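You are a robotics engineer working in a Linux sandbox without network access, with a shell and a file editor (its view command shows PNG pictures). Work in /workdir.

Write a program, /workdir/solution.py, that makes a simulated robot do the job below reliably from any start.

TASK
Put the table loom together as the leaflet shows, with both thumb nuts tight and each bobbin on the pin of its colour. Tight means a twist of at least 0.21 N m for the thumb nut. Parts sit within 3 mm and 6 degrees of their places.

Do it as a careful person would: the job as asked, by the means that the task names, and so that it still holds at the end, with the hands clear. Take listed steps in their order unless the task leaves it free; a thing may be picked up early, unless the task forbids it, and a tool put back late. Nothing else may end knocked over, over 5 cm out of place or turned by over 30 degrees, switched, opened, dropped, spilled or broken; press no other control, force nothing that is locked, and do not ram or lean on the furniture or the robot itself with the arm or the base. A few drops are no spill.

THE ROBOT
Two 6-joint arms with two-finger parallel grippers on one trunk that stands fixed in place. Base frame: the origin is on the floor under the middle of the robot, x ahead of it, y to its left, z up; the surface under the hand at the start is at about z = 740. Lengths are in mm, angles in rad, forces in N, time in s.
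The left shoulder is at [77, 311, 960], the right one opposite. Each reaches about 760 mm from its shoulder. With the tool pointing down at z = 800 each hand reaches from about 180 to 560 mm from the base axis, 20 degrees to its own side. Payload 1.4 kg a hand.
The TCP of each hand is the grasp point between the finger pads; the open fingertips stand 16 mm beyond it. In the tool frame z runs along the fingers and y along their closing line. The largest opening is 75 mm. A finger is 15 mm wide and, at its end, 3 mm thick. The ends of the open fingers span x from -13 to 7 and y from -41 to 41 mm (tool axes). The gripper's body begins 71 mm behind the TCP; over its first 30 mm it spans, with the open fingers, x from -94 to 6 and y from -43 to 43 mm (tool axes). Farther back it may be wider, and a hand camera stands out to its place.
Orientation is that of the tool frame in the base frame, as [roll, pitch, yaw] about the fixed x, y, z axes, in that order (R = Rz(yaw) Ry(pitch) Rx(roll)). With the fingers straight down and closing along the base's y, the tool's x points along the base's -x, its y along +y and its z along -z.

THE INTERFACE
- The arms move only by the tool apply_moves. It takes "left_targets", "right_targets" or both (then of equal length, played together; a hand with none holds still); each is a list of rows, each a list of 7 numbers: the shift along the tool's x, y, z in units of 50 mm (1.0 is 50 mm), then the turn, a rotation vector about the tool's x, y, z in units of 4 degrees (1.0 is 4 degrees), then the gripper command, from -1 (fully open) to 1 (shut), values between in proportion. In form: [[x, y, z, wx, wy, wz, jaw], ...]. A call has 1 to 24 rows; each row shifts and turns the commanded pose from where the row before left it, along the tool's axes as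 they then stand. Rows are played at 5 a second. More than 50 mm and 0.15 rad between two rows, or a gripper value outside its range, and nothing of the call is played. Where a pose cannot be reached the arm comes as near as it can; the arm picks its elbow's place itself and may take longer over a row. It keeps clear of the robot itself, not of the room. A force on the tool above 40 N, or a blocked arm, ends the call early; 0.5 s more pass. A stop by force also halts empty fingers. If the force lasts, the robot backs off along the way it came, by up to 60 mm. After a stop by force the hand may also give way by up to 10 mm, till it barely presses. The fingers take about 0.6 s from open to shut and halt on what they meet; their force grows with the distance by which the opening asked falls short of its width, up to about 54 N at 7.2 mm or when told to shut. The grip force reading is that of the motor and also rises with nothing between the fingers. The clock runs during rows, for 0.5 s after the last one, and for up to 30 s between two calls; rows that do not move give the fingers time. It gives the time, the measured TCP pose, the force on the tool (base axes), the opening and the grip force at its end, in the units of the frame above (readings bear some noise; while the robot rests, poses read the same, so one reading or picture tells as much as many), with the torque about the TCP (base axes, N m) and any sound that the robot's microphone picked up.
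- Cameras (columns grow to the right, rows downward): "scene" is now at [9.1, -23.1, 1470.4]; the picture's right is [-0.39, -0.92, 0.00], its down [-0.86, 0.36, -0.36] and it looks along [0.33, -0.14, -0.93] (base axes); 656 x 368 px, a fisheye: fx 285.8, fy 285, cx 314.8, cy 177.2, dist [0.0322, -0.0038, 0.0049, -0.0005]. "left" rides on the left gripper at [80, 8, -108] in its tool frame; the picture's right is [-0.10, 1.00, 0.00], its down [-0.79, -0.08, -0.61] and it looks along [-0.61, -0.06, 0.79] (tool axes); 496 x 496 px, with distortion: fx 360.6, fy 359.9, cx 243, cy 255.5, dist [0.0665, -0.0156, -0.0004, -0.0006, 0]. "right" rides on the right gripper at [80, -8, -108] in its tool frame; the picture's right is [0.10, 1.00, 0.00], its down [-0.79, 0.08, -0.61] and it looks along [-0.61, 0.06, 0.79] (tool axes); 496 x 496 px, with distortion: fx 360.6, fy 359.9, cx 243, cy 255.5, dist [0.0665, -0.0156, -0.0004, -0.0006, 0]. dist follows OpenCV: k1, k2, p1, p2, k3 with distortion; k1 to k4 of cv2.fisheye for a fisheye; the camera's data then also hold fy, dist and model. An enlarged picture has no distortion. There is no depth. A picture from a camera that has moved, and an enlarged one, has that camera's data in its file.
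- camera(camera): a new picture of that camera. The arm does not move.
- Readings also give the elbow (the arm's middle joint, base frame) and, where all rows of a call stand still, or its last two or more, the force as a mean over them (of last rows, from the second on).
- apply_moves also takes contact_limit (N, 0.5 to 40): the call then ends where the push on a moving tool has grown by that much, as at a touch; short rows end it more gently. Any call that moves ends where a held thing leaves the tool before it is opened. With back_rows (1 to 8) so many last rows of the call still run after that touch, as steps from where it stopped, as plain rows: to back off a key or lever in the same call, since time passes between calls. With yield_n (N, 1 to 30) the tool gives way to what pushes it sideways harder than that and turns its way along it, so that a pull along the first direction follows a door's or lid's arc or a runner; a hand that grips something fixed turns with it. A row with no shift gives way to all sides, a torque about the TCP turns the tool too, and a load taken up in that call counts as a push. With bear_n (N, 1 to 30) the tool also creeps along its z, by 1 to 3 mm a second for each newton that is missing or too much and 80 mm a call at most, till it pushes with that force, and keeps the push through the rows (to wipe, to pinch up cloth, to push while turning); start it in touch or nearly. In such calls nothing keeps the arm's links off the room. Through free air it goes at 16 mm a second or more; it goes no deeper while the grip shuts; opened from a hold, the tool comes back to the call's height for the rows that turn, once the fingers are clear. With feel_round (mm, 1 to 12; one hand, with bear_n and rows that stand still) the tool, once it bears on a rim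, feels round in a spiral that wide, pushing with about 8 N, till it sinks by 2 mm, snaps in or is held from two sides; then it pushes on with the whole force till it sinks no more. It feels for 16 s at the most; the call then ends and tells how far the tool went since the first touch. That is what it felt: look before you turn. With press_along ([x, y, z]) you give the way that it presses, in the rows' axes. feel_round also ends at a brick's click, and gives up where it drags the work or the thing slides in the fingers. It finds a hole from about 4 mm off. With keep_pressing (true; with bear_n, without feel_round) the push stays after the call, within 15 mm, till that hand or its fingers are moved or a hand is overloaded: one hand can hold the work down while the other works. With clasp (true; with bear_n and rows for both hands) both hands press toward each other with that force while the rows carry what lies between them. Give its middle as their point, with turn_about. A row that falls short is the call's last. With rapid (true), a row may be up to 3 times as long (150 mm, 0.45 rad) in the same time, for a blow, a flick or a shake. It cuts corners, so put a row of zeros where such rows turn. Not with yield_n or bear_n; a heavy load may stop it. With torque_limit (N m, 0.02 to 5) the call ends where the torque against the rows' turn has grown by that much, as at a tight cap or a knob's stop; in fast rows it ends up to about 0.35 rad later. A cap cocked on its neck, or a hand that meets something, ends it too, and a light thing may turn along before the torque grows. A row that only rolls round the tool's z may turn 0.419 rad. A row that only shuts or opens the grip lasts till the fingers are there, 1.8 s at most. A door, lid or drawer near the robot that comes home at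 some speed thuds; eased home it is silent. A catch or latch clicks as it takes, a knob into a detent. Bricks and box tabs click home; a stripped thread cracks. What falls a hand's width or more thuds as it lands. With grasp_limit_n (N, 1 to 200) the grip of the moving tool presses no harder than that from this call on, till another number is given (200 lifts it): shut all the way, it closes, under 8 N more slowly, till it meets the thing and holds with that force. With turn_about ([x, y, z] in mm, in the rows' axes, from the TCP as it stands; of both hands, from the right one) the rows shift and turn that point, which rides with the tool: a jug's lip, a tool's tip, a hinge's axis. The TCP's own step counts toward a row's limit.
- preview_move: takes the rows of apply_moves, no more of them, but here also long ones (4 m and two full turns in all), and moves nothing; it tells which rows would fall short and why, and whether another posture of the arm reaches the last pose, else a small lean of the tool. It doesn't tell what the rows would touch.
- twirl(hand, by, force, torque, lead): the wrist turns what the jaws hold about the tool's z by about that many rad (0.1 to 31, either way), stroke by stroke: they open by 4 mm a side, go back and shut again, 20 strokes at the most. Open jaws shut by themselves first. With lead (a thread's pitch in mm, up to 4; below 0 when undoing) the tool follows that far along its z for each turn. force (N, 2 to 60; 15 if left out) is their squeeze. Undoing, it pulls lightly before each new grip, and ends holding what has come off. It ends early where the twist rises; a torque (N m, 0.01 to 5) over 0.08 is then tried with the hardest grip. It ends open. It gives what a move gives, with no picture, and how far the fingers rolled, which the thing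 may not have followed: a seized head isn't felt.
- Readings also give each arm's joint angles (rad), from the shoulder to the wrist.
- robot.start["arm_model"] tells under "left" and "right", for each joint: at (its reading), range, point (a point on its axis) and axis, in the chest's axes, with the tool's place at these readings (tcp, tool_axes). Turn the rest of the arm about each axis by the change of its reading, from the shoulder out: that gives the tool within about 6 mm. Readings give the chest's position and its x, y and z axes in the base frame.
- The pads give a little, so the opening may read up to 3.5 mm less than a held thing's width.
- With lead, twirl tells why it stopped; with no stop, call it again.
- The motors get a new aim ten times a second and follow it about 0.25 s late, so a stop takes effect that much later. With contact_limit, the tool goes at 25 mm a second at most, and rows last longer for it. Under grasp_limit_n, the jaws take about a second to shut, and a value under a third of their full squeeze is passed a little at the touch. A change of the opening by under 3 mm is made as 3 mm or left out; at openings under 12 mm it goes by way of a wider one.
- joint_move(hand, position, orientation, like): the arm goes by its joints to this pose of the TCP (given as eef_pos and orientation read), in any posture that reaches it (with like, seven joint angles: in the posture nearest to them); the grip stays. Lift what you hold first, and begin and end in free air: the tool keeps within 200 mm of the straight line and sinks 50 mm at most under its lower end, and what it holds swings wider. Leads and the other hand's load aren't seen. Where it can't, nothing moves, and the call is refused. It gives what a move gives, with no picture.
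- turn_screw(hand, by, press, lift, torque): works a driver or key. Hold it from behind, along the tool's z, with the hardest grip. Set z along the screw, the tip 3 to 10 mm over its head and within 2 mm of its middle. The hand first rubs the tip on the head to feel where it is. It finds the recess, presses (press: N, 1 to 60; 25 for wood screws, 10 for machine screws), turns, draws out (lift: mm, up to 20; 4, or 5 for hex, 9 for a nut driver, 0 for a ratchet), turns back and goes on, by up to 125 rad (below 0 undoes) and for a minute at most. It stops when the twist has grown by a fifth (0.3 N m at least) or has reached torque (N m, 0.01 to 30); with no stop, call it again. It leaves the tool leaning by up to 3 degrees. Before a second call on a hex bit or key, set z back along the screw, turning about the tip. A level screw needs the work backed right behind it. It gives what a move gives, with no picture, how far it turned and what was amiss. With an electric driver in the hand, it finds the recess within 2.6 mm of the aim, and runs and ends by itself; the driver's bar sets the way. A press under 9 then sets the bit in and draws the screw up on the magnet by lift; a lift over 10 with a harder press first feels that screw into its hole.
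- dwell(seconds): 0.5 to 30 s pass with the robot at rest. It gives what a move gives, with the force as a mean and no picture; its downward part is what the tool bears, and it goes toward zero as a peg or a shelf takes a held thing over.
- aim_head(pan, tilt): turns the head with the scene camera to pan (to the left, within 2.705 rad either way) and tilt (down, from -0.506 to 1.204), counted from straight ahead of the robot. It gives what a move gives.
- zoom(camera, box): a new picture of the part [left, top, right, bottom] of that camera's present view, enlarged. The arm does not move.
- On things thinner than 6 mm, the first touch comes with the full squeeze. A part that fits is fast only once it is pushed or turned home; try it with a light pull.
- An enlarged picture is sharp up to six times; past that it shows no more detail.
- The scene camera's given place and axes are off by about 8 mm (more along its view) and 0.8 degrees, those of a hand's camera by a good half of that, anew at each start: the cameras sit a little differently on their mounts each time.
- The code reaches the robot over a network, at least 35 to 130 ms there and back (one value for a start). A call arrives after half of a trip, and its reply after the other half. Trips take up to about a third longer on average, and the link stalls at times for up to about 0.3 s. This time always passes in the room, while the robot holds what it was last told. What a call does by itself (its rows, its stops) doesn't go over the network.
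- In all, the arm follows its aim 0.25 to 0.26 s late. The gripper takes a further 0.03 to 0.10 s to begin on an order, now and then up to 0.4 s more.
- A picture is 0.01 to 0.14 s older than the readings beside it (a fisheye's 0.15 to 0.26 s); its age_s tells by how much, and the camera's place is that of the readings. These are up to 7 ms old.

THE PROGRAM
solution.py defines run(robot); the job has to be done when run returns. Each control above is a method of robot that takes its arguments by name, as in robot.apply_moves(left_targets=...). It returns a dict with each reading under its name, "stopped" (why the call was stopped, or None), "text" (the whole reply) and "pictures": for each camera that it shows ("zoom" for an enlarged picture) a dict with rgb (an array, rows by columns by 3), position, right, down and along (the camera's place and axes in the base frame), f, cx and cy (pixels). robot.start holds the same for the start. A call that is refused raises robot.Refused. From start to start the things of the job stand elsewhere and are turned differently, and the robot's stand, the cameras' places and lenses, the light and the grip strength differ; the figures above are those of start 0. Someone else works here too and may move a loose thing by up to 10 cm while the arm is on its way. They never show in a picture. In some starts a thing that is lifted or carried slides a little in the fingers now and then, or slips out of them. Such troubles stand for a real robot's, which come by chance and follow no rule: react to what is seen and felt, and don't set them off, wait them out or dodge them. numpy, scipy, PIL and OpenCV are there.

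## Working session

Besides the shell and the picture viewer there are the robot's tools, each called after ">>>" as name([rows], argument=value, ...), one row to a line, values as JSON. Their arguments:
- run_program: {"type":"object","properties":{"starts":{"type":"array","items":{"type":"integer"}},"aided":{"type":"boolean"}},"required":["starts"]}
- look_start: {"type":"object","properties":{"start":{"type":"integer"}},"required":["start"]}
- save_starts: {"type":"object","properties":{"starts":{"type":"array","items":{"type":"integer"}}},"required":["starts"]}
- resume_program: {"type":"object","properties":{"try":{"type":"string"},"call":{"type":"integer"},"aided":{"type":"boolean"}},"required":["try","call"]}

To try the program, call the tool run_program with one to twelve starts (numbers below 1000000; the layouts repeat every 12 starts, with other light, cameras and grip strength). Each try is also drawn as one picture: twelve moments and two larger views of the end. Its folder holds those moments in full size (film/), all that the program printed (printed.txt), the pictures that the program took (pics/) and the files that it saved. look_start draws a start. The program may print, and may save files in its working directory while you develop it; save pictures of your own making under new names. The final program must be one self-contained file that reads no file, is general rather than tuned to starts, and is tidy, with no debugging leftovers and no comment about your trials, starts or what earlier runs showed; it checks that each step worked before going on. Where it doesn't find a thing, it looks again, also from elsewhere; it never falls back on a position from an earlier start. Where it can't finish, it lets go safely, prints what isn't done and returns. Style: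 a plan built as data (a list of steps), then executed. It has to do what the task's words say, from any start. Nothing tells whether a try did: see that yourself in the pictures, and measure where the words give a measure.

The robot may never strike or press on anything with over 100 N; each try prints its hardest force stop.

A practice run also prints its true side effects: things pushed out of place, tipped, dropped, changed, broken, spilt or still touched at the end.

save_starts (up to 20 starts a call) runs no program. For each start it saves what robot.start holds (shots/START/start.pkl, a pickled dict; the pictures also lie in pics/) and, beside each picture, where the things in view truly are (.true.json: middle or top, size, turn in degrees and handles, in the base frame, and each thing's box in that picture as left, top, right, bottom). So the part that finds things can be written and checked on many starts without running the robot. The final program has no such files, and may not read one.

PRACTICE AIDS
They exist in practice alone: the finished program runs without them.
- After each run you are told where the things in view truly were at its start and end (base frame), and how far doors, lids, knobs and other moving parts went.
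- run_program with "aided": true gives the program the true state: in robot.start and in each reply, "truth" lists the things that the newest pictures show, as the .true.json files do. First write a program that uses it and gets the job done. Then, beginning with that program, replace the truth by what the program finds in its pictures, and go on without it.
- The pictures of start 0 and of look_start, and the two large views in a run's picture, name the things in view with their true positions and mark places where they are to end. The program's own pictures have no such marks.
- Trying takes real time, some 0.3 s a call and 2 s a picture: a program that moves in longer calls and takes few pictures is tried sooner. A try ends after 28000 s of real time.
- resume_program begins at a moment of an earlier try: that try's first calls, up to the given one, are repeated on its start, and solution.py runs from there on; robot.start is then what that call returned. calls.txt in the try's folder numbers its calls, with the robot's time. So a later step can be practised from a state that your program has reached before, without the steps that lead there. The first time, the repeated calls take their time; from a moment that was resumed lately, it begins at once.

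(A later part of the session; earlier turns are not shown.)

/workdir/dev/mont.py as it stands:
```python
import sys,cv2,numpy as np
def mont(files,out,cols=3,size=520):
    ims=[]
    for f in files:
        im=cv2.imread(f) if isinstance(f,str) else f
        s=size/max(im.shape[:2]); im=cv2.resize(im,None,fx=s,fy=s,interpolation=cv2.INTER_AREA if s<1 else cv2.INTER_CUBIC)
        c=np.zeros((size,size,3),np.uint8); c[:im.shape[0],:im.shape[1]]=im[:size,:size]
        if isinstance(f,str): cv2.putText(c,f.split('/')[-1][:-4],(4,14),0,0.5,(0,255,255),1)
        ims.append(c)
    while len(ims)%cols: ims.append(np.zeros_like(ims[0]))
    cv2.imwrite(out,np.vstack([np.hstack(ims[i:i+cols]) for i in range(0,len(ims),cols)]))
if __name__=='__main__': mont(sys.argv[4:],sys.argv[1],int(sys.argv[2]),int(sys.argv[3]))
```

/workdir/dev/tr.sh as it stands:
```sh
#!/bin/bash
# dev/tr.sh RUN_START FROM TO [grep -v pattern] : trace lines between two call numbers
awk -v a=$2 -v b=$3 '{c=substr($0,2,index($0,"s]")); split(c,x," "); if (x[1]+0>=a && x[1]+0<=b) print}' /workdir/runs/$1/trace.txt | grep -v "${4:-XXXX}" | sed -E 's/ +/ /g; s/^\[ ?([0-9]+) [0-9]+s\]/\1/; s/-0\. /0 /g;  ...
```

>>> run_program(starts=[0,1,2,3,4,5,6,10], aided=true)

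```text
start 0: the program ran to its end; ended at 914 s after 846 calls; force stops 0; side effects: none; picture: runs/037_start0/film.png
truly, at the start (base frame, mm): loom side middle [560.0, 295.0, 797.0], turned -90.0 degrees; top rail middle [560.0, 195.0, 750.0], turned -90.0 degrees; loom side middle [560.0, 245.0, 797.0], turned -90.0 degrees; top rail middle [560.0, 145.0, 750.0], turned -90.0 degrees; kilim roller middle [585.0, -322.0, 760.0], turned -91.0 degrees; warp roller middle [648.0, -323.0, 760.0], turned -91.0 degrees; slatted heddle middle [560.0, 95.0, 803.0], turned 0.0 degrees; weaving comb middle [483.0, -411.0, 790.0], turned -1.0 degrees; red bobbin middle [519.0, -353.0, 766.0], turned -91.0 degrees; blue bobbin middle [521.0, -229.0, 766.0], turned -91.0 degrees; yellow bobbin middle [520.0, -291.0, 766.0], turned -91.0 degrees; thumb nut middle [458.0, -261.0, 751.0], turned 89.0 degrees; thumb nut middle [458.0, -326.0, 751.0], turned 89.0 degrees; red yarn tray middle [554.0, -322.0, 747.0], turned -91.0 degrees; yellow t-shirt middle [635.0, 434.0, 775.0], its own corners (two of the hem, then the upper outer ends) [[656.0, 344.0, 754.0], [669.0, 429.0, 742.0], [707.0, 504.0, 741.0], [545.0, 395.0, 744.0]], the middle of its top edge [594.0, 520.0, 744.0], 22% lying open; orange napkin middle [619.0, -567.0, 758.0], its own corners [[627.0, -548.0, 741.0], [721.0, -593.0, 741.0], [531.0, -557.0, 780.0], [483.0, -553.0, 741.0]], 22% lying open
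truly, at the end (base frame, mm): loom side middle [610.0, 5.0, 801.0], turned -90.0 degrees; top rail middle [610.0, 4.0, 838.0], turned -90.0 degrees; loom side middle [609.0, -145.0, 801.0], turned -90.0 degrees; top rail middle [609.0, -146.0, 838.0], turned -89.0 degrees; kilim roller middle [549.0, -70.0, 818.0], turned -90.0 degrees; warp roller middle [670.0, -71.0, 818.0], turned -90.0 degrees; slatted heddle middle [610.0, -70.0, 807.0], turned -90.0 degrees; weaving comb middle [485.0, -134.0, 794.0], turned 90.0 degrees; red bobbin middle [484.0, 8.0, 784.0], turned -50.0 degrees; blue bobbin middle [485.0, -35.0, 784.0], turned -32.0 degrees; yellow bobbin middle [484.0, -76.0, 784.0], turned -70.0 degrees; thumb nut middle [609.0, -145.0, 857.0], turned 168.0 degrees; thumb nut middle [610.0, 5.0, 857.0], turned 125.0 degrees; red yarn tray middle [554.0, -322.0, 747.0], turned -91.0 degrees; red frame tray middle [560.0, 195.0, 747.0], turned -90.0 degrees; yellow t-shirt middle [635.0, 434.0, 775.0], its own corners (two of the hem, then the upper outer ends) [[656.0, 344.0, 754.0], [669.0, 429.0, 742.0], [707.0, 504.0, 741.0], [545.0, 395.0, 744.0]], the middle of its top edge [594.0, 520.0, 744.0], 22% lying open
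The loom is put together.

start 1: the program ran to its end; ended at 625 s after 546 calls; force stops 0; side effects: loom rail1 is still touched; picture: runs/037_start1/film.png
truly, at the start (base frame, mm): loom side middle [560.0, 295.0, 797.0], turned -90.0 degrees; top rail middle [560.0, 195.0, 750.0], turned -90.0 degrees; loom side middle [560.0, 245.0, 797.0], turned -90.0 degrees; top rail middle [560.0, 145.0, 750.0], turned -90.0 degrees; kilim roller middle [585.0, -340.0, 760.0], turned -91.0 degrees; warp roller middle [648.0, -342.0, 760.0], turned -91.0 degrees; slatted heddle middle [560.0, 95.0, 803.0], turned 0.0 degrees; weaving comb middle [483.0, -429.0, 790.0], turned -1.0 degrees; red bobbin middle [520.0, -371.0, 766.0], turned -91.0 degrees; blue bobbin middle [522.0, -247.0, 766.0], turned -91.0 degrees; yellow bobbin middle [508.0, -325.0, 766.0], turned -81.0 degrees; thumb nut middle [459.0, -278.0, 751.0], turned 89.0 degrees; thumb nut middle [458.0, -343.0, 751.0], turned 89.0 degrees; red yarn tray middle [554.0, -340.0, 747.0], turned -91.0 degrees; orange napkin middle [619.0, -567.0, 758.0], its own corners [[627.0, -548.0, 741.0], [721.0, -593.0, 741.0], [531.0, -557.0, 780.0], [483.0, -553.0, 741.0]], 22% lying open; yellow t-shirt middle [635.0, 434.0, 775.0], its own corners (two of the hem, then the upper outer ends) [[656.0, 344.0, 754.0], [669.0, 429.0, 742.0], [707.0, 504.0, 741.0], [545.0, 395.0, 744.0]], the middle of its top edge [594.0, 520.0, 744.0], 22% lying open
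truly, at the end (base frame, mm): loom side middle [610.0, 5.0, 801.0], turned -90.0 degrees; top rail middle [560.0, 195.0, 750.0], turned -90.0 degrees; loom side middle [609.0, -145.0, 801.0], turned -90.0 degrees; top rail middle [374.0, 2.0, 755.0], turned 150.0 degrees; kilim roller middle [549.0, -70.0, 818.0], turned -90.0 degrees; warp roller middle [669.0, -72.0, 818.0], turned -90.0 degrees; slatted heddle middle [610.0, -70.0, 807.0], turned -90.0 degrees; weaving comb middle [485.0, -429.0, 790.0], turned -1.0 degrees; red bobbin middle [521.0, -371.0, 766.0], turned -91.0 degrees; blue bobbin middle [524.0, -247.0, 766.0], turned -91.0 degrees; yellow bobbin middle [509.0, -325.0, 766.0], turned -81.0 degrees; thumb nut middle [468.0, -278.0, 751.0], turned 89.0 degrees; thumb nut middle [465.0, -343.0, 751.0], turned 89.0 degrees; loom board middle [585.0, -70.0, 766.0], turned -90.0 degrees; red frame tray middle [560.0, 195.0, 747.0], turned -90.0 degrees; red yarn tray middle [557.0, -340.0, 747.0], turned -91.0 degrees
Not done: fit the right rail, fit the left rail, fit the right nut, fit the left nut, fit the yellow bobbin, fit the blue bobbin, fit the red bobbin, fit the comb

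start 2: the program ran to its end; ended at 936 s after 905 calls; force stops 0; side effects: none; picture: runs/037_start2/film.png
truly, at the start (base frame, mm): loom side middle [560.0, 295.0, 797.0], turned -90.0 degrees; top rail middle [560.0, 195.0, 750.0], turned -90.0 degrees; loom side middle [560.0, 245.0, 797.0], turned -90.0 degrees; top rail middle [560.0, 145.0, 750.0], turned -90.0 degrees; kilim roller middle [581.0, -336.0, 760.0], turned -88.0 degrees; warp roller middle [644.0, -334.0, 760.0], turned -88.0 degrees; slatted heddle middle [560.0, 95.0, 803.0], turned 0.0 degrees; weaving comb middle [482.0, -429.0, 790.0], turned 2.0 degrees; red bobbin middle [534.0, -390.0, 766.0], turned 97.0 degrees; blue bobbin middle [513.0, -246.0, 766.0], turned -88.0 degrees; yellow bobbin middle [524.0, -327.0, 766.0], turned 145.0 degrees; thumb nut middle [452.0, -280.0, 751.0], turned 92.0 degrees; thumb nut middle [454.0, -345.0, 751.0], turned 92.0 degrees; red yarn tray middle [550.0, -337.0, 747.0], turned -88.0 degrees; yellow t-shirt middle [635.0, 434.0, 775.0], its own corners (two of the hem, then the upper outer ends) [[656.0, 344.0, 754.0], [669.0, 429.0, 742.0], [707.0, 504.0, 741.0], [545.0, 395.0, 744.0]], the middle of its top edge [594.0, 520.0, 744.0], 22% lying open
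truly, at the end (base frame, mm): loom side middle [610.0, 5.0, 801.0], turned -90.0 degrees; top rail middle [609.0, 4.0, 838.0], turned -90.0 degrees; loom side middle [609.0, -145.0, 801.0], turned -90.0 degrees; top rail middle [610.0, -145.0, 838.0], turned -90.0 degrees; kilim roller middle [549.0, -70.0, 818.0], turned -90.0 degrees; warp roller middle [669.0, -70.0, 818.0], turned -90.0 degrees; slatted heddle middle [610.0, -70.0, 807.0], turned -90.0 degrees; weaving comb middle [485.0, -133.0, 794.0], turned 90.0 degrees; red bobbin middle [484.0, 8.0, 784.0], turned 130.0 degrees; blue bobbin middle [484.0, -34.0, 784.0], turned -78.0 degrees; yellow bobbin middle [484.0, -76.0, 784.0], turned 176.0 degrees; thumb nut middle [609.0, -145.0, 857.0], turned -167.0 degrees; thumb nut middle [610.0, 5.0, 857.0], turned 118.0 degrees; red yarn tray middle [550.0, -337.0, 747.0], turned -88.0 degrees; red frame tray middle [560.0, 195.0, 747.0], turned -90.0 degrees; yellow t-shirt middle [635.0, 434.0, 775.0], its own corners (two of the hem, then the upper outer ends) [[656.0, 344.0, 754.0], [669.0, 429.0, 742.0], [707.0, 504.0, 741.0], [545.0, 395.0, 744.0]], the middle of its top edge [594.0, 520.0, 744.0], 22% lying open
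The loom is put together.

start 3: the program ran to its end; ended at 915 s after 875 calls; force stops 0; side effects: none; picture: runs/037_start3/film.png
truly, at the start (base frame, mm): loom side middle [560.0, 395.0, 797.0], turned -90.0 degrees; top rail middle [560.0, 295.0, 750.0], turned -90.0 degrees; loom side middle [560.0, 345.0, 797.0], turned -90.0 degrees; top rail middle [560.0, 245.0, 750.0], turned -90.0 degrees; kilim roller middle [591.0, -235.0, 760.0], turned -90.0 degrees; warp roller middle [654.0, -235.0, 760.0], turned -90.0 degrees; slatted heddle middle [560.0, 195.0, 803.0], turned 0.0 degrees; weaving comb middle [490.0, -325.0, 790.0], turned 0.0 degrees; red bobbin middle [526.0, -267.0, 766.0], turned -90.0 degrees; blue bobbin middle [526.0, -143.0, 766.0], turned -90.0 degrees; yellow bobbin middle [541.0, -200.0, 766.0], turned 30.0 degrees; thumb nut middle [464.0, -175.0, 751.0], turned 90.0 degrees; thumb nut middle [464.0, -240.0, 751.0], turned 90.0 degrees; red frame tray middle [560.0, 295.0, 747.0], turned -90.0 degrees; orange napkin middle [619.0, -467.0, 758.0], its own corners [[628.0, -448.0, 741.0], [721.0, -492.0, 741.0], [531.0, -457.0, 780.0], [483.0, -453.0, 741.0]], 22% lying open; red yarn tray middle [560.0, -235.0, 747.0], turned -90.0 degrees
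truly, at the end (base frame, mm): loom side middle [610.0, 105.0, 801.0], turned -90.0 degrees; top rail middle [609.0, 106.0, 838.0], turned -89.0 degrees; loom side middle [610.0, -45.0, 801.0], turned -90.0 degrees; top rail middle [610.0, -45.0, 838.0], turned -90.0 degrees; kilim roller middle [549.0, 31.0, 818.0], turned -90.0 degrees; warp roller middle [669.0, 31.0, 818.0], turned -90.0 degrees; slatted heddle middle [610.0, 30.0, 807.0], turned -90.0 degrees; weaving comb middle [485.0, -34.0, 794.0], turned 90.0 degrees; red bobbin middle [484.0, 108.0, 784.0], turned -63.0 degrees; blue bobbin middle [485.0, 66.0, 784.0], turned -97.0 degrees; yellow bobbin middle [484.0, 24.0, 784.0], turned 61.0 degrees; thumb nut middle [587.0, -152.0, 751.0], turned -128.0 degrees; thumb nut middle [473.0, -240.0, 751.0], turned 91.0 degrees; red frame tray middle [560.0, 295.0, 747.0], turned -90.0 degrees; red yarn tray middle [563.0, -236.0, 747.0], turned -90.0 degrees; orange napkin middle [619.0, -467.0, 758.0], its own corners [[628.0, -448.0, 741.0], [721.0, -492.0, 741.0], [531.0, -457.0, 780.0], [483.0, -453.0, 741.0]], 22% lying open
SKIP right nut no grip brings the nut to its place
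SKIP left nut no grip brings the nut to its place
The loom is put together.

start 4: the program ran to its end; ended at 938 s after 888 calls; force stops 0; side effects: none; picture: runs/037_start4/film.png
truly, at the start (base frame, mm): loom side middle [560.0, 245.0, 797.0], turned -90.0 degrees; top rail middle [560.0, 145.0, 750.0], turned -90.0 degrees; loom side middle [560.0, 195.0, 797.0], turned -90.0 degrees; top rail middle [560.0, 95.0, 750.0], turned -90.0 degrees; kilim roller middle [587.0, -381.0, 760.0], turned -90.0 degrees; warp roller middle [650.0, -381.0, 760.0], turned -90.0 degrees; slatted heddle middle [560.0, 45.0, 803.0], turned 0.0 degrees; weaving comb middle [486.0, -471.0, 790.0], turned 0.0 degrees; red bobbin middle [540.0, -395.0, 766.0], turned -179.0 degrees; blue bobbin middle [523.0, -289.0, 766.0], turned -90.0 degrees; yellow bobbin middle [522.0, -351.0, 766.0], turned -90.0 degrees; thumb nut middle [461.0, -321.0, 751.0], turned 90.0 degrees; thumb nut middle [460.0, -386.0, 751.0], turned 90.0 degrees; yellow t-shirt middle [635.0, 384.0, 775.0], its own corners (two of the hem, then the upper outer ends) [[656.0, 294.0, 754.0], [669.0, 379.0, 742.0], [707.0, 454.0, 741.0], [545.0, 345.0, 744.0]], the middle of its top edge [594.0, 470.0, 744.0], 22% lying open; red yarn tray middle [556.0, -381.0, 747.0], turned -90.0 degrees
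truly, at the end (base frame, mm): loom side middle [609.0, -45.0, 801.0], turned -90.0 degrees; top rail middle [609.0, -45.0, 838.0], turned -90.0 degrees; loom side middle [609.0, -195.0, 801.0], turned -90.0 degrees; top rail middle [608.0, -196.0, 838.0], turned -90.0 degrees; kilim roller middle [548.0, -121.0, 818.0], turned -90.0 degrees; warp roller middle [669.0, -120.0, 818.0], turned -90.0 degrees; slatted heddle middle [609.0, -120.0, 807.0], turned -90.0 degrees; weaving comb middle [484.0, -183.0, 794.0], turned 90.0 degrees; red bobbin middle [484.0, -42.0, 784.0], turned -171.0 degrees; blue bobbin middle [484.0, -83.0, 784.0], turned -19.0 degrees; yellow bobbin middle [484.0, -126.0, 784.0], turned -16.0 degrees; thumb nut middle [609.0, -195.0, 857.0], turned 178.0 degrees; thumb nut middle [609.0, -45.0, 857.0], turned 133.0 degrees; red yarn tray middle [557.0, -381.0, 747.0], turned -90.0 degrees; yellow t-shirt middle [635.0, 384.0, 775.0], its own corners (two of the hem, then the upper outer ends) [[656.0, 294.0, 754.0], [669.0, 379.0, 742.0], [707.0, 454.0, 741.0], [545.0, 345.0, 744.0]], the middle of its top edge [594.0, 470.0, 744.0], 22% lying open; red frame tray middle [560.0, 145.0, 747.0], turned -90.0 degrees
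The loom is put together.

start 5: the program ran to its end; ended at 2220 s after 2189 calls; force stops 0; side effects: none; picture: runs/037_start5/film.png
truly, at the start (base frame, mm): loom side middle [549.0, 237.0, 797.0], turned -86.0 degrees; top rail middle [555.0, 138.0, 750.0], turned -86.0 degrees; loom side middle [552.0, 188.0, 797.0], turned -86.0 degrees; top rail middle [558.0, 88.0, 750.0], turned -86.0 degrees; kilim roller middle [584.0, -376.0, 760.0], turned -87.0 degrees; warp roller middle [647.0, -373.0, 760.0], turned -87.0 degrees; slatted heddle middle [561.0, 38.0, 803.0], turned 4.0 degrees; weaving comb middle [487.0, -471.0, 790.0], turned 3.0 degrees; red bobbin middle [521.0, -411.0, 766.0], turned -87.0 degrees; blue bobbin middle [515.0, -287.0, 766.0], turned -87.0 degrees; yellow bobbin middle [518.0, -349.0, 766.0], turned -87.0 degrees; thumb nut middle [454.0, -322.0, 751.0], turned 93.0 degrees; thumb nut middle [457.0, -387.0, 751.0], turned 93.0 degrees; red yarn tray middle [553.0, -378.0, 747.0], turned -87.0 degrees; yellow t-shirt middle [635.0, 384.0, 775.0], its own corners (two of the hem, then the upper outer ends) [[656.0, 294.0, 754.0], [669.0, 379.0, 742.0], [707.0, 454.0, 741.0], [545.0, 345.0, 744.0]], the middle of its top edge [594.0, 470.0, 744.0], 22% lying open; orange napkin middle [619.0, -617.0, 758.0], its own corners [[627.0, -598.0, 741.0], [721.0, -643.0, 741.0], [531.0, -607.0, 780.0], [483.0, -603.0, 741.0]], 22% lying open
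truly, at the end (base frame, mm): loom side middle [547.0, 289.0, 760.0], turned 94.0 degrees; top rail middle [555.0, 138.0, 750.0], turned -86.0 degrees; loom side middle [610.0, -192.0, 801.0], turned -90.0 degrees; top rail middle [611.0, -189.0, 839.0], turned -90.0 degrees; kilim roller middle [551.0, -118.0, 800.0], turned -90.0 degrees; warp roller middle [670.0, -118.0, 800.0], turned -90.0 degrees; slatted heddle middle [610.0, -119.0, 807.0], turned -90.0 degrees; weaving comb middle [485.0, -184.0, 794.0], turned 90.0 degrees; red bobbin middle [484.0, -42.0, 784.0], turned 15.0 degrees; blue bobbin middle [484.0, -83.0, 784.0], turned -24.0 degrees; yellow bobbin middle [484.0, -125.0, 784.0], turned -57.0 degrees; thumb nut middle [381.0, 1.0, 747.0], turned -20.0 degrees; thumb nut middle [330.0, 101.0, 747.0], turned 151.0 degrees; red yarn tray middle [554.0, -377.0, 747.0], turned -87.0 degrees; yellow t-shirt middle [633.0, 382.0, 771.0], its own corners (two of the hem, then the upper outer ends) [[656.0, 294.0, 754.0], [669.0, 379.0, 742.0], [706.0, 455.0, 741.0], [542.0, 350.0, 741.0]], the middle of its top edge [594.0, 472.0, 744.0], 22% lying open; red frame tray middle [555.0, 138.0, 747.0], turned -86.0 degrees
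SKIP left side no grip brings the side to its place
SKIP warp roller no grip brings the roller to its place
SKIP kilim roller the roller is not seen
SKIP left rail the left side is not seen
SKIP right nut the nut does not go in
SKIP left nut the left side is not seen
The loom is put together.

start 6: the program ran to its end; ended at 987 s after 931 calls; force stops 0; side effects: none; picture: runs/037_start6/film.png
truly, at the start (base frame, mm): loom side middle [560.0, 395.0, 797.0], turned -90.0 degrees; top rail middle [560.0, 295.0, 750.0], turned -90.0 degrees; loom side middle [560.0, 345.0, 797.0], turned -90.0 degrees; top rail middle [560.0, 245.0, 750.0], turned -90.0 degrees; kilim roller middle [580.0, -236.0, 760.0], turned -91.0 degrees; warp roller middle [643.0, -237.0, 760.0], turned -91.0 degrees; slatted heddle middle [560.0, 195.0, 803.0], turned 0.0 degrees; weaving comb middle [478.0, -324.0, 790.0], turned -1.0 degrees; red bobbin middle [515.0, -267.0, 766.0], turned -91.0 degrees; blue bobbin middle [517.0, -143.0, 766.0], turned -91.0 degrees; yellow bobbin middle [516.0, -205.0, 766.0], turned -91.0 degrees; thumb nut middle [454.0, -174.0, 751.0], turned 89.0 degrees; thumb nut middle [453.0, -239.0, 751.0], turned 89.0 degrees; orange napkin middle [619.0, -467.0, 758.0], its own corners [[627.0, -448.0, 741.0], [721.0, -493.0, 741.0], [531.0, -457.0, 780.0], [483.0, -453.0, 741.0]], 22% lying open; red yarn tray middle [549.0, -235.0, 747.0], turned -91.0 degrees
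truly, at the end (base frame, mm): loom side middle [610.0, 105.0, 801.0], turned -90.0 degrees; top rail middle [609.0, 105.0, 838.0], turned -90.0 degrees; loom side middle [610.0, -45.0, 801.0], turned -90.0 degrees; top rail middle [609.0, -46.0, 838.0], turned -90.0 degrees; kilim roller middle [549.0, 30.0, 818.0], turned -90.0 degrees; warp roller middle [670.0, 31.0, 818.0], turned -90.0 degrees; slatted heddle middle [610.0, 30.0, 807.0], turned -90.0 degrees; weaving comb middle [485.0, -34.0, 794.0], turned -91.0 degrees; red bobbin middle [484.0, 108.0, 784.0], turned -153.0 degrees; blue bobbin middle [484.0, 66.0, 784.0], turned -135.0 degrees; yellow bobbin middle [484.0, 24.0, 784.0], turned -60.0 degrees; thumb nut middle [610.0, -45.0, 857.0], turned 85.0 degrees; thumb nut middle [610.0, 105.0, 857.0], turned 82.0 degrees; red frame tray middle [560.0, 295.0, 747.0], turned -90.0 degrees; red yarn tray middle [549.0, -237.0, 747.0], turned -91.0 degrees; orange napkin middle [619.0, -467.0, 758.0], its own corners [[627.0, -448.0, 741.0], [721.0, -493.0, 741.0], [531.0, -457.0, 780.0], [483.0, -453.0, 741.0]], 22% lying open
The loom is put together.

start 10: the program ran to its end; ended at 887 s after 853 calls; force stops 0; side effects: none; picture: runs/037_start10/film.png
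truly, at the start (base frame, mm): loom side middle [560.0, 345.0, 797.0], turned -90.0 degrees; top rail middle [560.0, 245.0, 750.0], turned -90.0 degrees; loom side middle [560.0, 295.0, 797.0], turned -90.0 degrees; top rail middle [560.0, 195.0, 750.0], turned -90.0 degrees; kilim roller middle [602.0, -291.0, 760.0], turned -91.0 degrees; warp roller middle [665.0, -292.0, 760.0], turned -91.0 degrees; slatted heddle middle [560.0, 145.0, 803.0], turned 0.0 degrees; weaving comb middle [500.0, -379.0, 790.0], turned -1.0 degrees; red bobbin middle [537.0, -321.0, 766.0], turned -91.0 degrees; blue bobbin middle [539.0, -197.0, 766.0], turned -91.0 degrees; yellow bobbin middle [538.0, -259.0, 766.0], turned -91.0 degrees; thumb nut middle [476.0, -228.0, 751.0], turned 89.0 degrees; thumb nut middle [475.0, -293.0, 751.0], turned 89.0 degrees; red frame tray middle [560.0, 245.0, 747.0], turned -90.0 degrees; loom board middle [585.0, -20.0, 766.0], turned -90.0 degrees; red yarn tray middle [571.0, -290.0, 747.0], turned -91.0 degrees
truly, at the end (base frame, mm): loom side middle [610.0, 55.0, 801.0], turned -90.0 degrees; top rail middle [610.0, 55.0, 838.0], turned -89.0 degrees; loom side middle [609.0, -95.0, 801.0], turned -90.0 degrees; top rail middle [609.0, -95.0, 838.0], turned -90.0 degrees; kilim roller middle [549.0, -20.0, 818.0], turned -90.0 degrees; warp roller middle [669.0, -20.0, 818.0], turned -90.0 degrees; slatted heddle middle [610.0, -20.0, 807.0], turned -90.0 degrees; weaving comb middle [484.0, -84.0, 794.0], turned 90.0 degrees; red bobbin middle [484.0, 58.0, 784.0], turned -67.0 degrees; blue bobbin middle [484.0, 16.0, 784.0], turned -40.0 degrees; yellow bobbin middle [484.0, -25.0, 784.0], turned -53.0 degrees; thumb nut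 middle [609.0, -95.0, 857.0], turned -171.0 degrees; thumb nut middle [610.0, 55.0, 857.0], turned -166.0 degrees; red yarn tray middle [572.0, -290.0, 747.0], turned -91.0 degrees; red frame tray middle [560.0, 245.0, 747.0], turned -90.0 degrees; yellow t-shirt middle [634.0, 484.0, 775.0], its own corners (two of the hem, then the upper outer ends) [[655.0, 395.0, 754.0], [669.0, 479.0, 742.0], [706.0, 554.0, 741.0], [545.0, 445.0, 744.0]], the middle of its top edge [593.0, 570.0, 744.0], 22% lying open
The loom is put together.
```

```bash
cd /workdir; cp dev/final_035.py solution.py; for s in 0 1 2 3 4 5 6 10; do echo "== $s"; grep -h "DROPPED\|SETBACK\|SKIP" runs/037_start$s/trace.txt | grep -v "on purpose" | sed -E 's/ +/ /g; s/^\[ ?([0-9]+) [0-9]+s\]/\1/; s/\.0//g; s/DROPPED //; s/\[ ?[-0-9. ]+\] ->//' | cut -c1-90 | awk '{k=$0; sub(/^[0-9]+ /,"",k); if(k!=p) print; p=k}' | head -24; done
```

```text
== 0
126 heddle from 35  ([559, 95, 803], 0, 0)
319 right rail from 53  ([561, 144, 750], -89, 0)
390 left rail from 44  ([562, 194, 750], -90, 0)
463 right nut from 30  ([457, -261, 751], 79, 0)
526 left nut from 44  ([457, -324, 751], 89, 0)
591 yellow bobbin from 32  ([520, -291, 766], -91, 0)
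654 blue bobbin from 54  ([521, -228, 766], -91, 0)
719 red bobbin from 32  ([520, -354, 766], -91, 0)
782 comb from 50  ([481, -411, 790], -1, 0)
== 1
51 right side from 31  ([561, 245, 797], -90, 0)
125 left side from 37  ([561, 295, 797], -90, 0)
200 heddle from 53  ([558, 95, 803], 0, 0)
278 warp roller from 47  ([650, -340, 760], -91, 10)
354 kilim roller from 53  ([588, -340, 760], -91, 19)
435 right rail from 27  ([560, 146, 750], -90, 0)
462 SETBACK the grip missed
527 SETBACK something is in the way
== 2
51 right side from 29  ([559, 245, 797], -90, 0)
125 left side from 53  ([560, 295, 797], -90, 0)
196 heddle from 43  ([559, 95, 803], 0, 0)
358 right rail from 50  ([560, 146, 750], -90, 0)
431 left rail from 50  ([560, 195, 750], -89, 0)
502 right nut from 39  ([453, -281, 751], 92, 0)
571 left nut from 28  ([455, -344, 751], 92, 0)
640 yellow bobbin from 51  ([527, -327, 766], 146, 0)
711 blue bobbin from 50  ([515, -245, 766], -89, 0)
780 red bobbin from 32  ([536, -389, 766], 89, 0)
843 comb from 53  ([482, -429, 790], 1, 0)
== 3
89 left side from 38  ([562, 395, 797], -90, 0)
164 heddle from 44  ([562, 195, 803], 1, 0)
280 kilim roller from 34  ([594, -233, 760], -90, 19)
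355 right rail from 31  ([561, 244, 750], -90, 0)
426 left rail from 41  ([562, 300, 750], -91, 0)
497 right nut from 29  ([478, -178, 751], 86, 0)
538 SETBACK the right nut does not sit in its place
561 SETBACK no grip brings the nut to its place
571 SKIP right nut no grip brings the nut to its place
581 SETBACK no grip brings the nut to its place
601 SKIP left nut no grip brings the nut to its place
622 yellow bobbin from 35  ([544, -200, 766], 30, 0)
687 blue bobbin from 41  ([528, -143, 766], -90, 0)
752 red bobbin from 44  ([530, -267, 766], -90, 0)
817 comb from 25  ([492, -326, 790], -1, 0)
== 4
52 right side from 31  ([561, 195, 797], -90, 0)
171 heddle from 44  ([560, 45, 803], 0, 0)
327 right rail from 38  ([561, 97, 750], -90, 0)
353 SETBACK the rail is not seen
426 left rail from 49  ([561, 145, 750], -90, 0)
497 right nut from 43  ([461, -320, 751], 90, 0)
562 left nut from 41  ([462, -385, 751], 90, 0)
633 yellow bobbin from 25  ([524, -349, 766], -78, 0)
696 blue bobbin from 24  ([525, -288, 766], -90, 0)
759 red bobbin from 35  ([540, -394, 766], -179, 0)
822 comb from 54  ([483, -471, 790], 1, 0)
== 5
93 left side from 41  ([547, 289, 760], 94, 97)
138 SETBACK no grip brings the side to its place
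148 SKIP left side no grip brings the side to its place
169 heddle from 28  ([560, 38, 803], 5, 0)
268 SETBACK the roller is not seen
292 SETBACK no grip brings the roller to its place
306 SKIP warp roller no grip brings the roller to its place
332 kilim roller from 38  ([585, -375, 760], -88, 14)
388 SETBACK the roller is not seen
736 SETBACK the roller does not go in
793 SKIP kilim roller the roller is not seen
825 right rail from 36  ([558, 90, 750], -86, 0)
901 SETBACK the right rail does not sit in its place
1018 SKIP left rail the left side is not seen
1039 right nut from 46  ([457, -321, 751], 93, 0)
1190 SETBACK the nut does not go in
1532 SETBACK the nut is not seen
1706 SETBACK the nut does not go in
1881 SKIP right nut the nut does not go in
1901 SKIP left nut the left side is not seen
1922 yellow bobbin from 50  ([519, -348, 766], -87, 0)
1993 blue bobbin from 36  ([517, -287, 766], -87, 0)
2056 red bobbin from 41  ([519, -409, 766], -84, 0)
2123 comb from 45  ([484, -476, 790], 3, 8)
== 6
93 left side from 28  ([561, 395, 797], -90, 0)
162 heddle from 50  ([561, 195, 803], 0, 0)
234 warp roller from 46  ([645, -236, 760], -90, 17)
357 right rail from 45  ([562, 245, 750], -90, 0)
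430 left rail from 51  ([561, 295, 750], -90, 0)
506 right nut from 54  ([465, -174, 751], 96, 0)
531 SETBACK stopped in row 3 (right hand): the held thing left the tool; the commanded pos
599 left nut from 37  ([462, -237, 751], 91, 0)
667 yellow bobbin from 37  ([516, -206, 766], -91, 0)
734 blue bobbin from 26  ([517, -143, 766], -91, 0)
797 red bobbin from 42  ([594, -301, 766], -109, 0)
862 comb from 44  ([480, -317, 793], -2, 13)
== 10
149 heddle from 28  ([557, 145, 803], 0, 0)
302 right rail from 27  ([562, 195, 750], -90, 0)
375 left rail from 25  ([562, 245, 750], -90, 0)
450 right nut from 51  ([476, -228, 751], 89, 0)
521 left nut from 35  ([477, -291, 751], 89, 0)
588 yellow bobbin from 50  ([541, -259, 766], -91, 0)
655 blue bobbin from 43  ([540, -196, 766], -91, 0)
720 red bobbin from 45  ([539, -320, 766], -97, 0)
787 comb from 40  ([498, -379, 790], -1, 0)
```

```bash
cd /workdir; dev/tr.sh 037_start1 450 560 "lag\|saved" 170 | head -90
```

```text
450 p132 examine rail 0.63/790 at [551 160.9 766.7] lean 1 moved [ -7.9 12.8 -12.3 -0.7 -0.1 0.1] overlap False truth-est [ 9 -14.9 -16.7]* tilt 0
452 p133 examine rail 0.26/716 at [552 153.6 783.8] lean 9 moved [-6.5 4.8 4.8 -8 -4 7.6] overlap False truth-est [ 8 -7.6 -33.8]* tilt 0
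454 p134 examine rail 0.22/642 at [567.8 140.8 782.5] lean 2 moved [ 8.9 -7.4 3.4 -1.8 0.4 1.7] overlap False truth-est [ -7.8 5.2 -32.5]* tilt 0
456 p135 examine rail 0.39/702 at [548.2 158.1 768.1] lean 16 moved [ -9.1 9.5 -10.7 -6.5 -15.1 9.1] overlap True truth-est [ 11.8 -12.1 -18.1]* tilt 0
456 STEP fit the right rail
456 calibrate left: 31 postures, doubt 1.3
456 calibrate right: 40 postures, doubt 1.5
456 direct 4.0
456 leg 4.0 right pick [470 161 777.] lean 53 az -0 tiltY -1 spare 25 room 0.81 put [ 527 -144 849.] lean 53 az -0 tiltY 0 spare 191 room 0.96 grip [-81.2 0 16.5]
459 p136 look right hand [ 0.4 0.4 0.5 0.1 0 0.1] rest [ 0.9 223.6] rail [-1.3 0 -0.9 0.1 -0.6 1.3] [ 0.5 93 ] grades 0.86 0.36
459 p137 look right hand [ 0.4 0.4 0.5 0.1 0 0.1] rest [ 0.9 223.6] rail [-2.9 0.7 -0.8 0.3 -0.6 7.5] [ 0.6 97.5] grades 0.86 0.37
459 p138 look right hand [ 0.3 -0.1 0.8 0.2 0.1 0.2] rest [ 0.9 222 ] rail [-1.1 -0.4 -0.8 0.1 -0.5 1.1] [ 0.5 93 ] grades 0.87 0.31
461 p139 look right hand [ 0.1 0.6 -0.3 -0.1 0 0.1] rest [ 1 131.7] rail [-0.1 0 -0.3 0.1 -0.5 0 ] [ 0.7 34 ] grades 0.93 0.53
461 at grip, off [0.1 0.8 2.1 0.1 0.5 0 ]
462 width 0.0 of 18.0
462 SETBACK the grip missed
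465 drift [-1.4 0.1 0.8 0.4 -0.2 0.1] bias [-0.3 1.3 2.6 0.1 0 0.1]
473 p140 survey boa 0.90 rai 0.90 com 0.81 bob 0.86 bob 0.87 bob 0.83 sid 0.95 sid 1.00 hed 0.80 rol 0.95 rol 0.91 nut 0.96 nut 0.98 rai 0.11 head [ 0 0 0 0 0 -0.]
473 gone: rail None [548.6 161.4 759.9]
474 p141 look left hand [0 0 0 0 0 0.] rest [ 0.8 636.5] grades 0.74
475 p142 look right hand [ 0.1 -0.1 -0.2 0 -0.1 -0.1] rest [ 0.9 609.3] grades 0.82
479 p143 examine rail 0.89/690 at [558.5 146.5 750.8] lean 1 moved [ 9.9 -14.8 -15.1 0.6 0.8 -7.3] overlap False truth-est [ 1.5 -0.5 -0.8]* tilt 0
481 p144 examine rail 0.29/505 at [537.8 158.6 763 ] lean 24 moved [-10.9 -5.3 -2.3 -24.4 -2 -14.7] overlap True truth-est [ 22.2 -12.6 -13 ]* tilt 0
483 p145 examine rail 0.19/682 at [546.6 156.3 768.2] lean 5 moved [-2.4 -5.3 2.4 -2 4.6 -5.8] overlap False truth-est [ 13.4 -10.3 -18.2]* tilt 0
485 p146 examine rail 0.39/662 at [550.8 162.9 765.8] lean 19 moved [ 4.1 0.8 0.3 -6.9 -18 -4.8] overlap True truth-est [ 9.2 -16.9 -15.8]* tilt 0
485 STEP fit the right rail
485 calibrate left: 32 postures, doubt 1.3
485 calibrate right: 40 postures, doubt 1.5
485 direct 8.0
485 leg 7.3 left pick [533 147 763.] lean 15 az -0 tiltY 0 spare 54 room 0.83 put [355 0 759.] lean 15 az 0 tiltY 0 spare 125 room 1.01 grip [-25.2 0 19.3]
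488 p147 look left hand [-0.1 -0.2 0.6 -0.1 -0.1 0 ] rest [ 0.9 203.7] rail [ 0.2 -0.4 0.5 -0.2 -0.2 0.1] [ 1 213.] grades 0.85 0.93
490 p148 look left hand [ 0.1 0.3 0.4 0 0 0 ] rest [ 1 177.3] rail [-0.1 -0.2 0 -0.1 0 -0.1] [ 1 218.5] grades 0.93 0.97
490 at grip, off [-0.4 -0.3 0.5 0 0.1 0.1]
491 width 17.0 of 18.0
493 p149 look left hand [0 -0.1 0.5 0 0 0 ] rest [ 0.9 245.1] rail [ 0.3 0 0 0 0.3 -0.3] [ 1 181.5] grades 0.82 0.99
498 p150 look left hand [ 0.2 1 -0.5 0.1 0 0.1] rest [ 0.9 1084.4] rail [0 -0.1 0.2 -0.4 0.1 0.3] [ 0.9 406.5] grades 0.80 0.84
502 p151 look left hand [ 0.6 0.3 0.5 0 -0.1 0 ] rest [ 0.9 813.6] rail [-0.7 0 -0.6 0 -2.4 0.1] [ 0.9 434.5] grades 0.75 0.84
502 over seat, off [ 7.3 -2.9 11.8 -0.6 -4.2 0.1] truth-est [-0.2 0.5 0.3] tilt 4
506 p152 look left hand [ 0.1 -0.1 0.5 0 -0.1 0 ] rest [ 0.9 716 ] rail [-1.5 0 -2.3 -0.1 -7.3 0.1] [ 0.9 418 ] grades 0.72 0.81 !rail 0.00/20
506 over seat, off [ 2.6 0.1 5.9 0.2 -7.7 0.2] truth-est [-0.2 -0.6 0.2] tilt 8
510 p153 look left hand [ 0.5 0.2 0.4 0 -0.1 0 ] rest [ 0.9 712.8] rail [-1.6 0 -2.5 -0.1 -7.5 0 ] [ 0.9 412 ] grades 0.28 0.84
510 p154 look left hand [ 0.5 0.2 0.2 0 0 0 ] rest [ 0.9 712.2] rail [-1.8 0.1 -2.5 -0.3 -8 -0.1] [ 0.9 412 ] grades 0.28 0.83
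510 p155 look left hand [ 0.3 0.2 0.3 0 0 0 ] rest [ 0.9 712.3] rail [-2 0.1 -2.3 -0.6 -8 -0.1] [ 0.9 412 ] grades 0.28 0.83
510 p156 look left hand [ 0.6 0.3 0 0.3 -0.8 0.4] rest [ 0.9 712.8] rail [-1.5 0 -2.3 -0.2 -6.9 0 ] [ 0.9 413 ] grades 0.44 0.82
510 over seat, off [ 2.1 -0.2 6.4 0 -7.5 0 ] truth-est [-0.7 0.7 -0.3] tilt 8
514 p157 look left hand [-0.1 0.2 0.4 0 -0.1 0 ] rest [ 0.9 728.5] rail [-1 0 -2.6 0 -7 0 ] [ 0.9 396 ] grades 0.81 0.86
514 over seat, off [ 2.3 -0.3 6.3 -0.3 -7.5 0.2] truth-est [-0.9 0.8 -0.1] tilt 8
518 p158 look left hand [ 0.3 0.2 0.7 0 -0.1 0 ] rest [ 0.9 736.2] rail [-0.8 0 -2.3 0 -6.9 0 ] [ 0.9 397 ] grades 0.81 0.79
518 over seat, off [ 2 -0.1 6.5 0 -7.1 -0.1] truth-est [-0.6 0.6 -0.4] tilt 8
522 p159 look left hand [ 0.8 0.3 1.3 0 -0.1 0 ] rest [ 0.9 726.6] rail [-0.2 0 -2.2 0 -6.9 0 ] [ 0.9 379.5] grades 0.81 0.83
522 over seat, off [ 1.5 -0.6 6.6 -0.4 -6.9 0.1] truth-est [-0.2 1.1 -0.5] tilt 8
526 p160 look left hand [ 0.3 0.3 1 0 -0.1 0 ] rest [ 0.9 713.5] rail [-0.6 0 -1.4 0.1 -5.1 0.1] [ 0.8 359 ] grades 0.81 0.56
526 over seat, off [ 1 -0.8 6.3 -0.4 -5.2 0.2] truth-est [ 0.1 0.3 -0.2] tilt 8
527 SETBACK something is in the way
529 SETBACK something is in the way
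531 SETBACK something is in the way
534 SETBACK something is in the way
536 SETBACK something is in the way
538 SETBACK something is in the way
540 SETBACK something is in the way
546 end; robot time 990 cpu 149 clock 624.8
```

```bash
cd /workdir; dev/tr.sh 037_start3 497 562 "saved" 190 | head -70
```

```text
497 DROPPED right nut from 29 [ 477.7 -179.1 772.4] -> ([478.0, -178.0, 751.0], 86.0, 0)
497 SETBACK dropped on purpose
498 drift [ 0.5 -0.1 0.6 0 0.1 -0.2] bias [ 2.6 0.1 1.7 -0.1 -0.5 -0.2]
506 p146 survey boa 0.89 sid 0.98 rol 0.91 com 0.81 bob 0.90 bob 0.85 bob 0.85 sid 0.93 hed 0.70 rol 0.96 nut 1.00 rai 0.93 rai 0.87 head [0 -0.1 0 0 0 0 ]
507 p147 look left hand [0 0.3 0.2 0 0 0 ] rest [ 0.9 637.3] grades 0.84
508 p148 look right hand [-1 0.6 -0.8 0 0.2 0 ] rest [ 0.8 579.1] grades 0.80
512 p149 examine nut 0.94/340 at [ 476.7 -178.3 751.7] lean 0 moved [ -1.5 0.6 -26 -0.1 -0.6 -1.4] overlap False truth-est [ 1.3 0.3 -0.7]* tilt 0
512 STEP fit the right nut
512 calibrate left: 40 postures, doubt 1.4
512 calibrate right: 30 postures, doubt 1.5
512 direct 3.5
512 leg 3.5 right pick [ 472 -176 762.] lean 45 az -27 tiltY -0 spare 200 room 0.94 put [607 -50 869.] lean 45 az 60 tiltY 0 spare 29 room 0.88 grip [-4.9 0 18.6]
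514 lag [ 1 -0.4 0.9 -0.1 -0.3 -0.2] bias [0 0 0 0 0 0.] trail [ 1 1 1 -1 1 1.]
515 p150 look right hand [-2 0.6 -0.9 0 0.1 0 ] rest [ 0.9 264.4] nut [0 -0.1 0 0.1 0 0 ] [ 1 71.] grades 0.83 0.96
516 lag [ 1 1.5 1.1 0.1 -0.2 -0.2] bias [ 1 -0.4 0.9 -0.1 -0.3 -0.2] trail [ 1 1 1 -1 1 1.]
517 p151 look right hand [ 0 0.6 0.9 -0.1 0 0 ] rest [ 0.9 162.6] nut [0 0.1 0 -0.1 -0.1 0 ] [ 0.9 63 ] grades 0.61 0.87 !board 0.27/18
517 at grip, off [-0.6 -1.1 0 -0.1 0.3 0.1]
518 width 25.7 of 28.4
520 p152 look right hand [-0.4 0.3 -0.6 0.1 0 0 ] rest [ 0.8 289.5] nut [ 0.1 0 0 0 -0.1 0 ] [ 1 60.] grades 0.72 0.91
522 lag [ 0.6 -0.1 2.4 0.1 -0.3 0.3] bias [ 1.6 0.5 1.5 0 -0.4 -0.2] trail [ 1 1 1 -1 1 1.]
525 p153 look right hand [ 1 0 0.5 0 -0.1 -0.1] rest [ 0.9 2440.7] nut [-1.3 0.1 3.9 0.1 3.8 -0.1] [ 0.7 77 ] grades 0.81 0.52
526 lag [ 0.1 -0.7 1.8 -0.2 0 -0.2] bias [ 2.2 0.4 3.9 0.1 -0.7 0 ] trail [ 1 1 1 -1 1 1.]
529 p154 look right hand [ 0.3 -0.2 0.1 0 0 -0.1] rest [ 0.9 2503.3] nut [ 0.1 0 -0.2 0 0.1 0 ] [ 0.7 76 ] grades 0.83 0.50
529 over seat, off [-0.3 0.3 -1.7 0.1 0 0.1] truth-est [-2.3 -4.3 2.3] tilt 3
530 pressed, off [-1.4 -0.7 1.4 -0.2 0.3 -0.3] F [-0.8 -1.2 1 ]
533 p155 look right hand [-0.4 0.3 0.6 0.1 0 0 ] rest [ 0.9 2546.1] nut [ 0.2 0.1 -0.1 0 0.3 0 ] [ 0.7 72 ] grades 0.85 0.52
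533 seen, off [-2.3 -0.5 2 -0.3 0.3 -0.2] truth-est [-2.5 -3.9 1.7] tilt 3
534 HEARD heard: thud
538 p156 look right hand [-0.6 0.5 -0.6 0 0.1 0 ] rest [ 0.9 2602.2] nut [0 0.8 1.1 -0.5 0.2 0 ] [ 0.5 121 ] grades 0.84 0.42
538 p157 look right hand [-0.5 0.5 -0.6 0 0.1 0 ] rest [ 0.9 2590 ] nut [-6.1 -0.3 -0.3 0.2 -0.1 0 ] [ 0.6 121 ] grades 0.86 0.52
538 released, off [-6.1 -0.3 -0.3 0.2 -0.1 0 ] truth-est [ -16.6 -106.5 -106.1] tilt 180
538 SETBACK the right nut does not sit in its place
539 drift [ 0 0.6 0.6 0.1 0.1 -0.1] bias [ 2.3 0 5 0 -0.7 -0.1]
547 p158 survey boa 0.90 sid 0.98 rol 0.93 com 0.84 bob 0.90 bob 0.82 bob 0.86 sid 0.87 hed 0.76 rol 0.96 nut 0.98 rai 0.95 rai 0.90 nut 0.49 head [0 -0.1 0 0 0 0 ]
547 gone: nut None [603.1 -45.7 849.7]
548 p159 look left hand [0 0.1 0.1 0 0 0 ] rest [ 0.8 631 ] grades 0.84
549 p160 look right hand [-0.5 0.5 -0.2 0.1 0 -0.1] rest [ 0.8 575.4] grades 0.81
553 p161 examine nut 0.60/200 at [609.9 -45.2 859.7] lean 5 moved [ 7.1 1 2.6 4.3 -2.3 0 ] overlap False truth-est [ -22.9 -106.8 -108.7]* tilt 180
553 guesses [(np.float64(0.79), [586.0, -152.0, 751.0], 180), (np.float64(0.78), [586.0, -152.0, 751.0], 180), (np.float64(0.69), [582.0, -151.0, 751.0], 0), (np.float64(0.6), [675.0, -524.0
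555 p162 examine nut 0.80/202 at [ 585.2 -151.8 751.9] lean 179 moved [-0.4 0.2 0.9 0 0.9 0.1] overlap False truth-est [ 1.8 -0.2 -0.9]* tilt 180
557 p163 examine nut 0.80/202 at [ 585.2 -151.8 751.9] lean 179 moved [-0.2 0.1 0.6 -0.1 0.9 0 ] overlap False truth-est [ 1.8 -0.2 -0.9]* tilt 180
559 p164 examine nut 0.67/138 at [ 585.2 -151.8 746.7] lean 1 moved [ 3.1 -0.8 -4.3 0.4 0.5 0 ] overlap False truth-est [ 1.8 -0.2 4.3]* tilt 180
561 p165 examine nut 0.33/182 at [ 673.7 -523.5 753.6] lean 90 moved [-1.1 0.4 -0.3 -0.2 0.1 -1.4] overlap False truth-est [-200.7 283.5 -2.6]* tilt 0
561 STEP fit the right nut
561 calibrate left: 40 postures, doubt 1.2
561 calibrate right: 30 postures, doubt 1.4
561 direct inf
561 SETBACK no grip brings the nut to its place
```

```bash
cd /workdir/runs/037_start3/ov; python3 ../../../dev/mont.py /tmp/m.png 3 500 p152.jpg p153.jpg p1531.jpg p1532.jpg p154.jpg p1542.jpg
```

```text
(no output)
```

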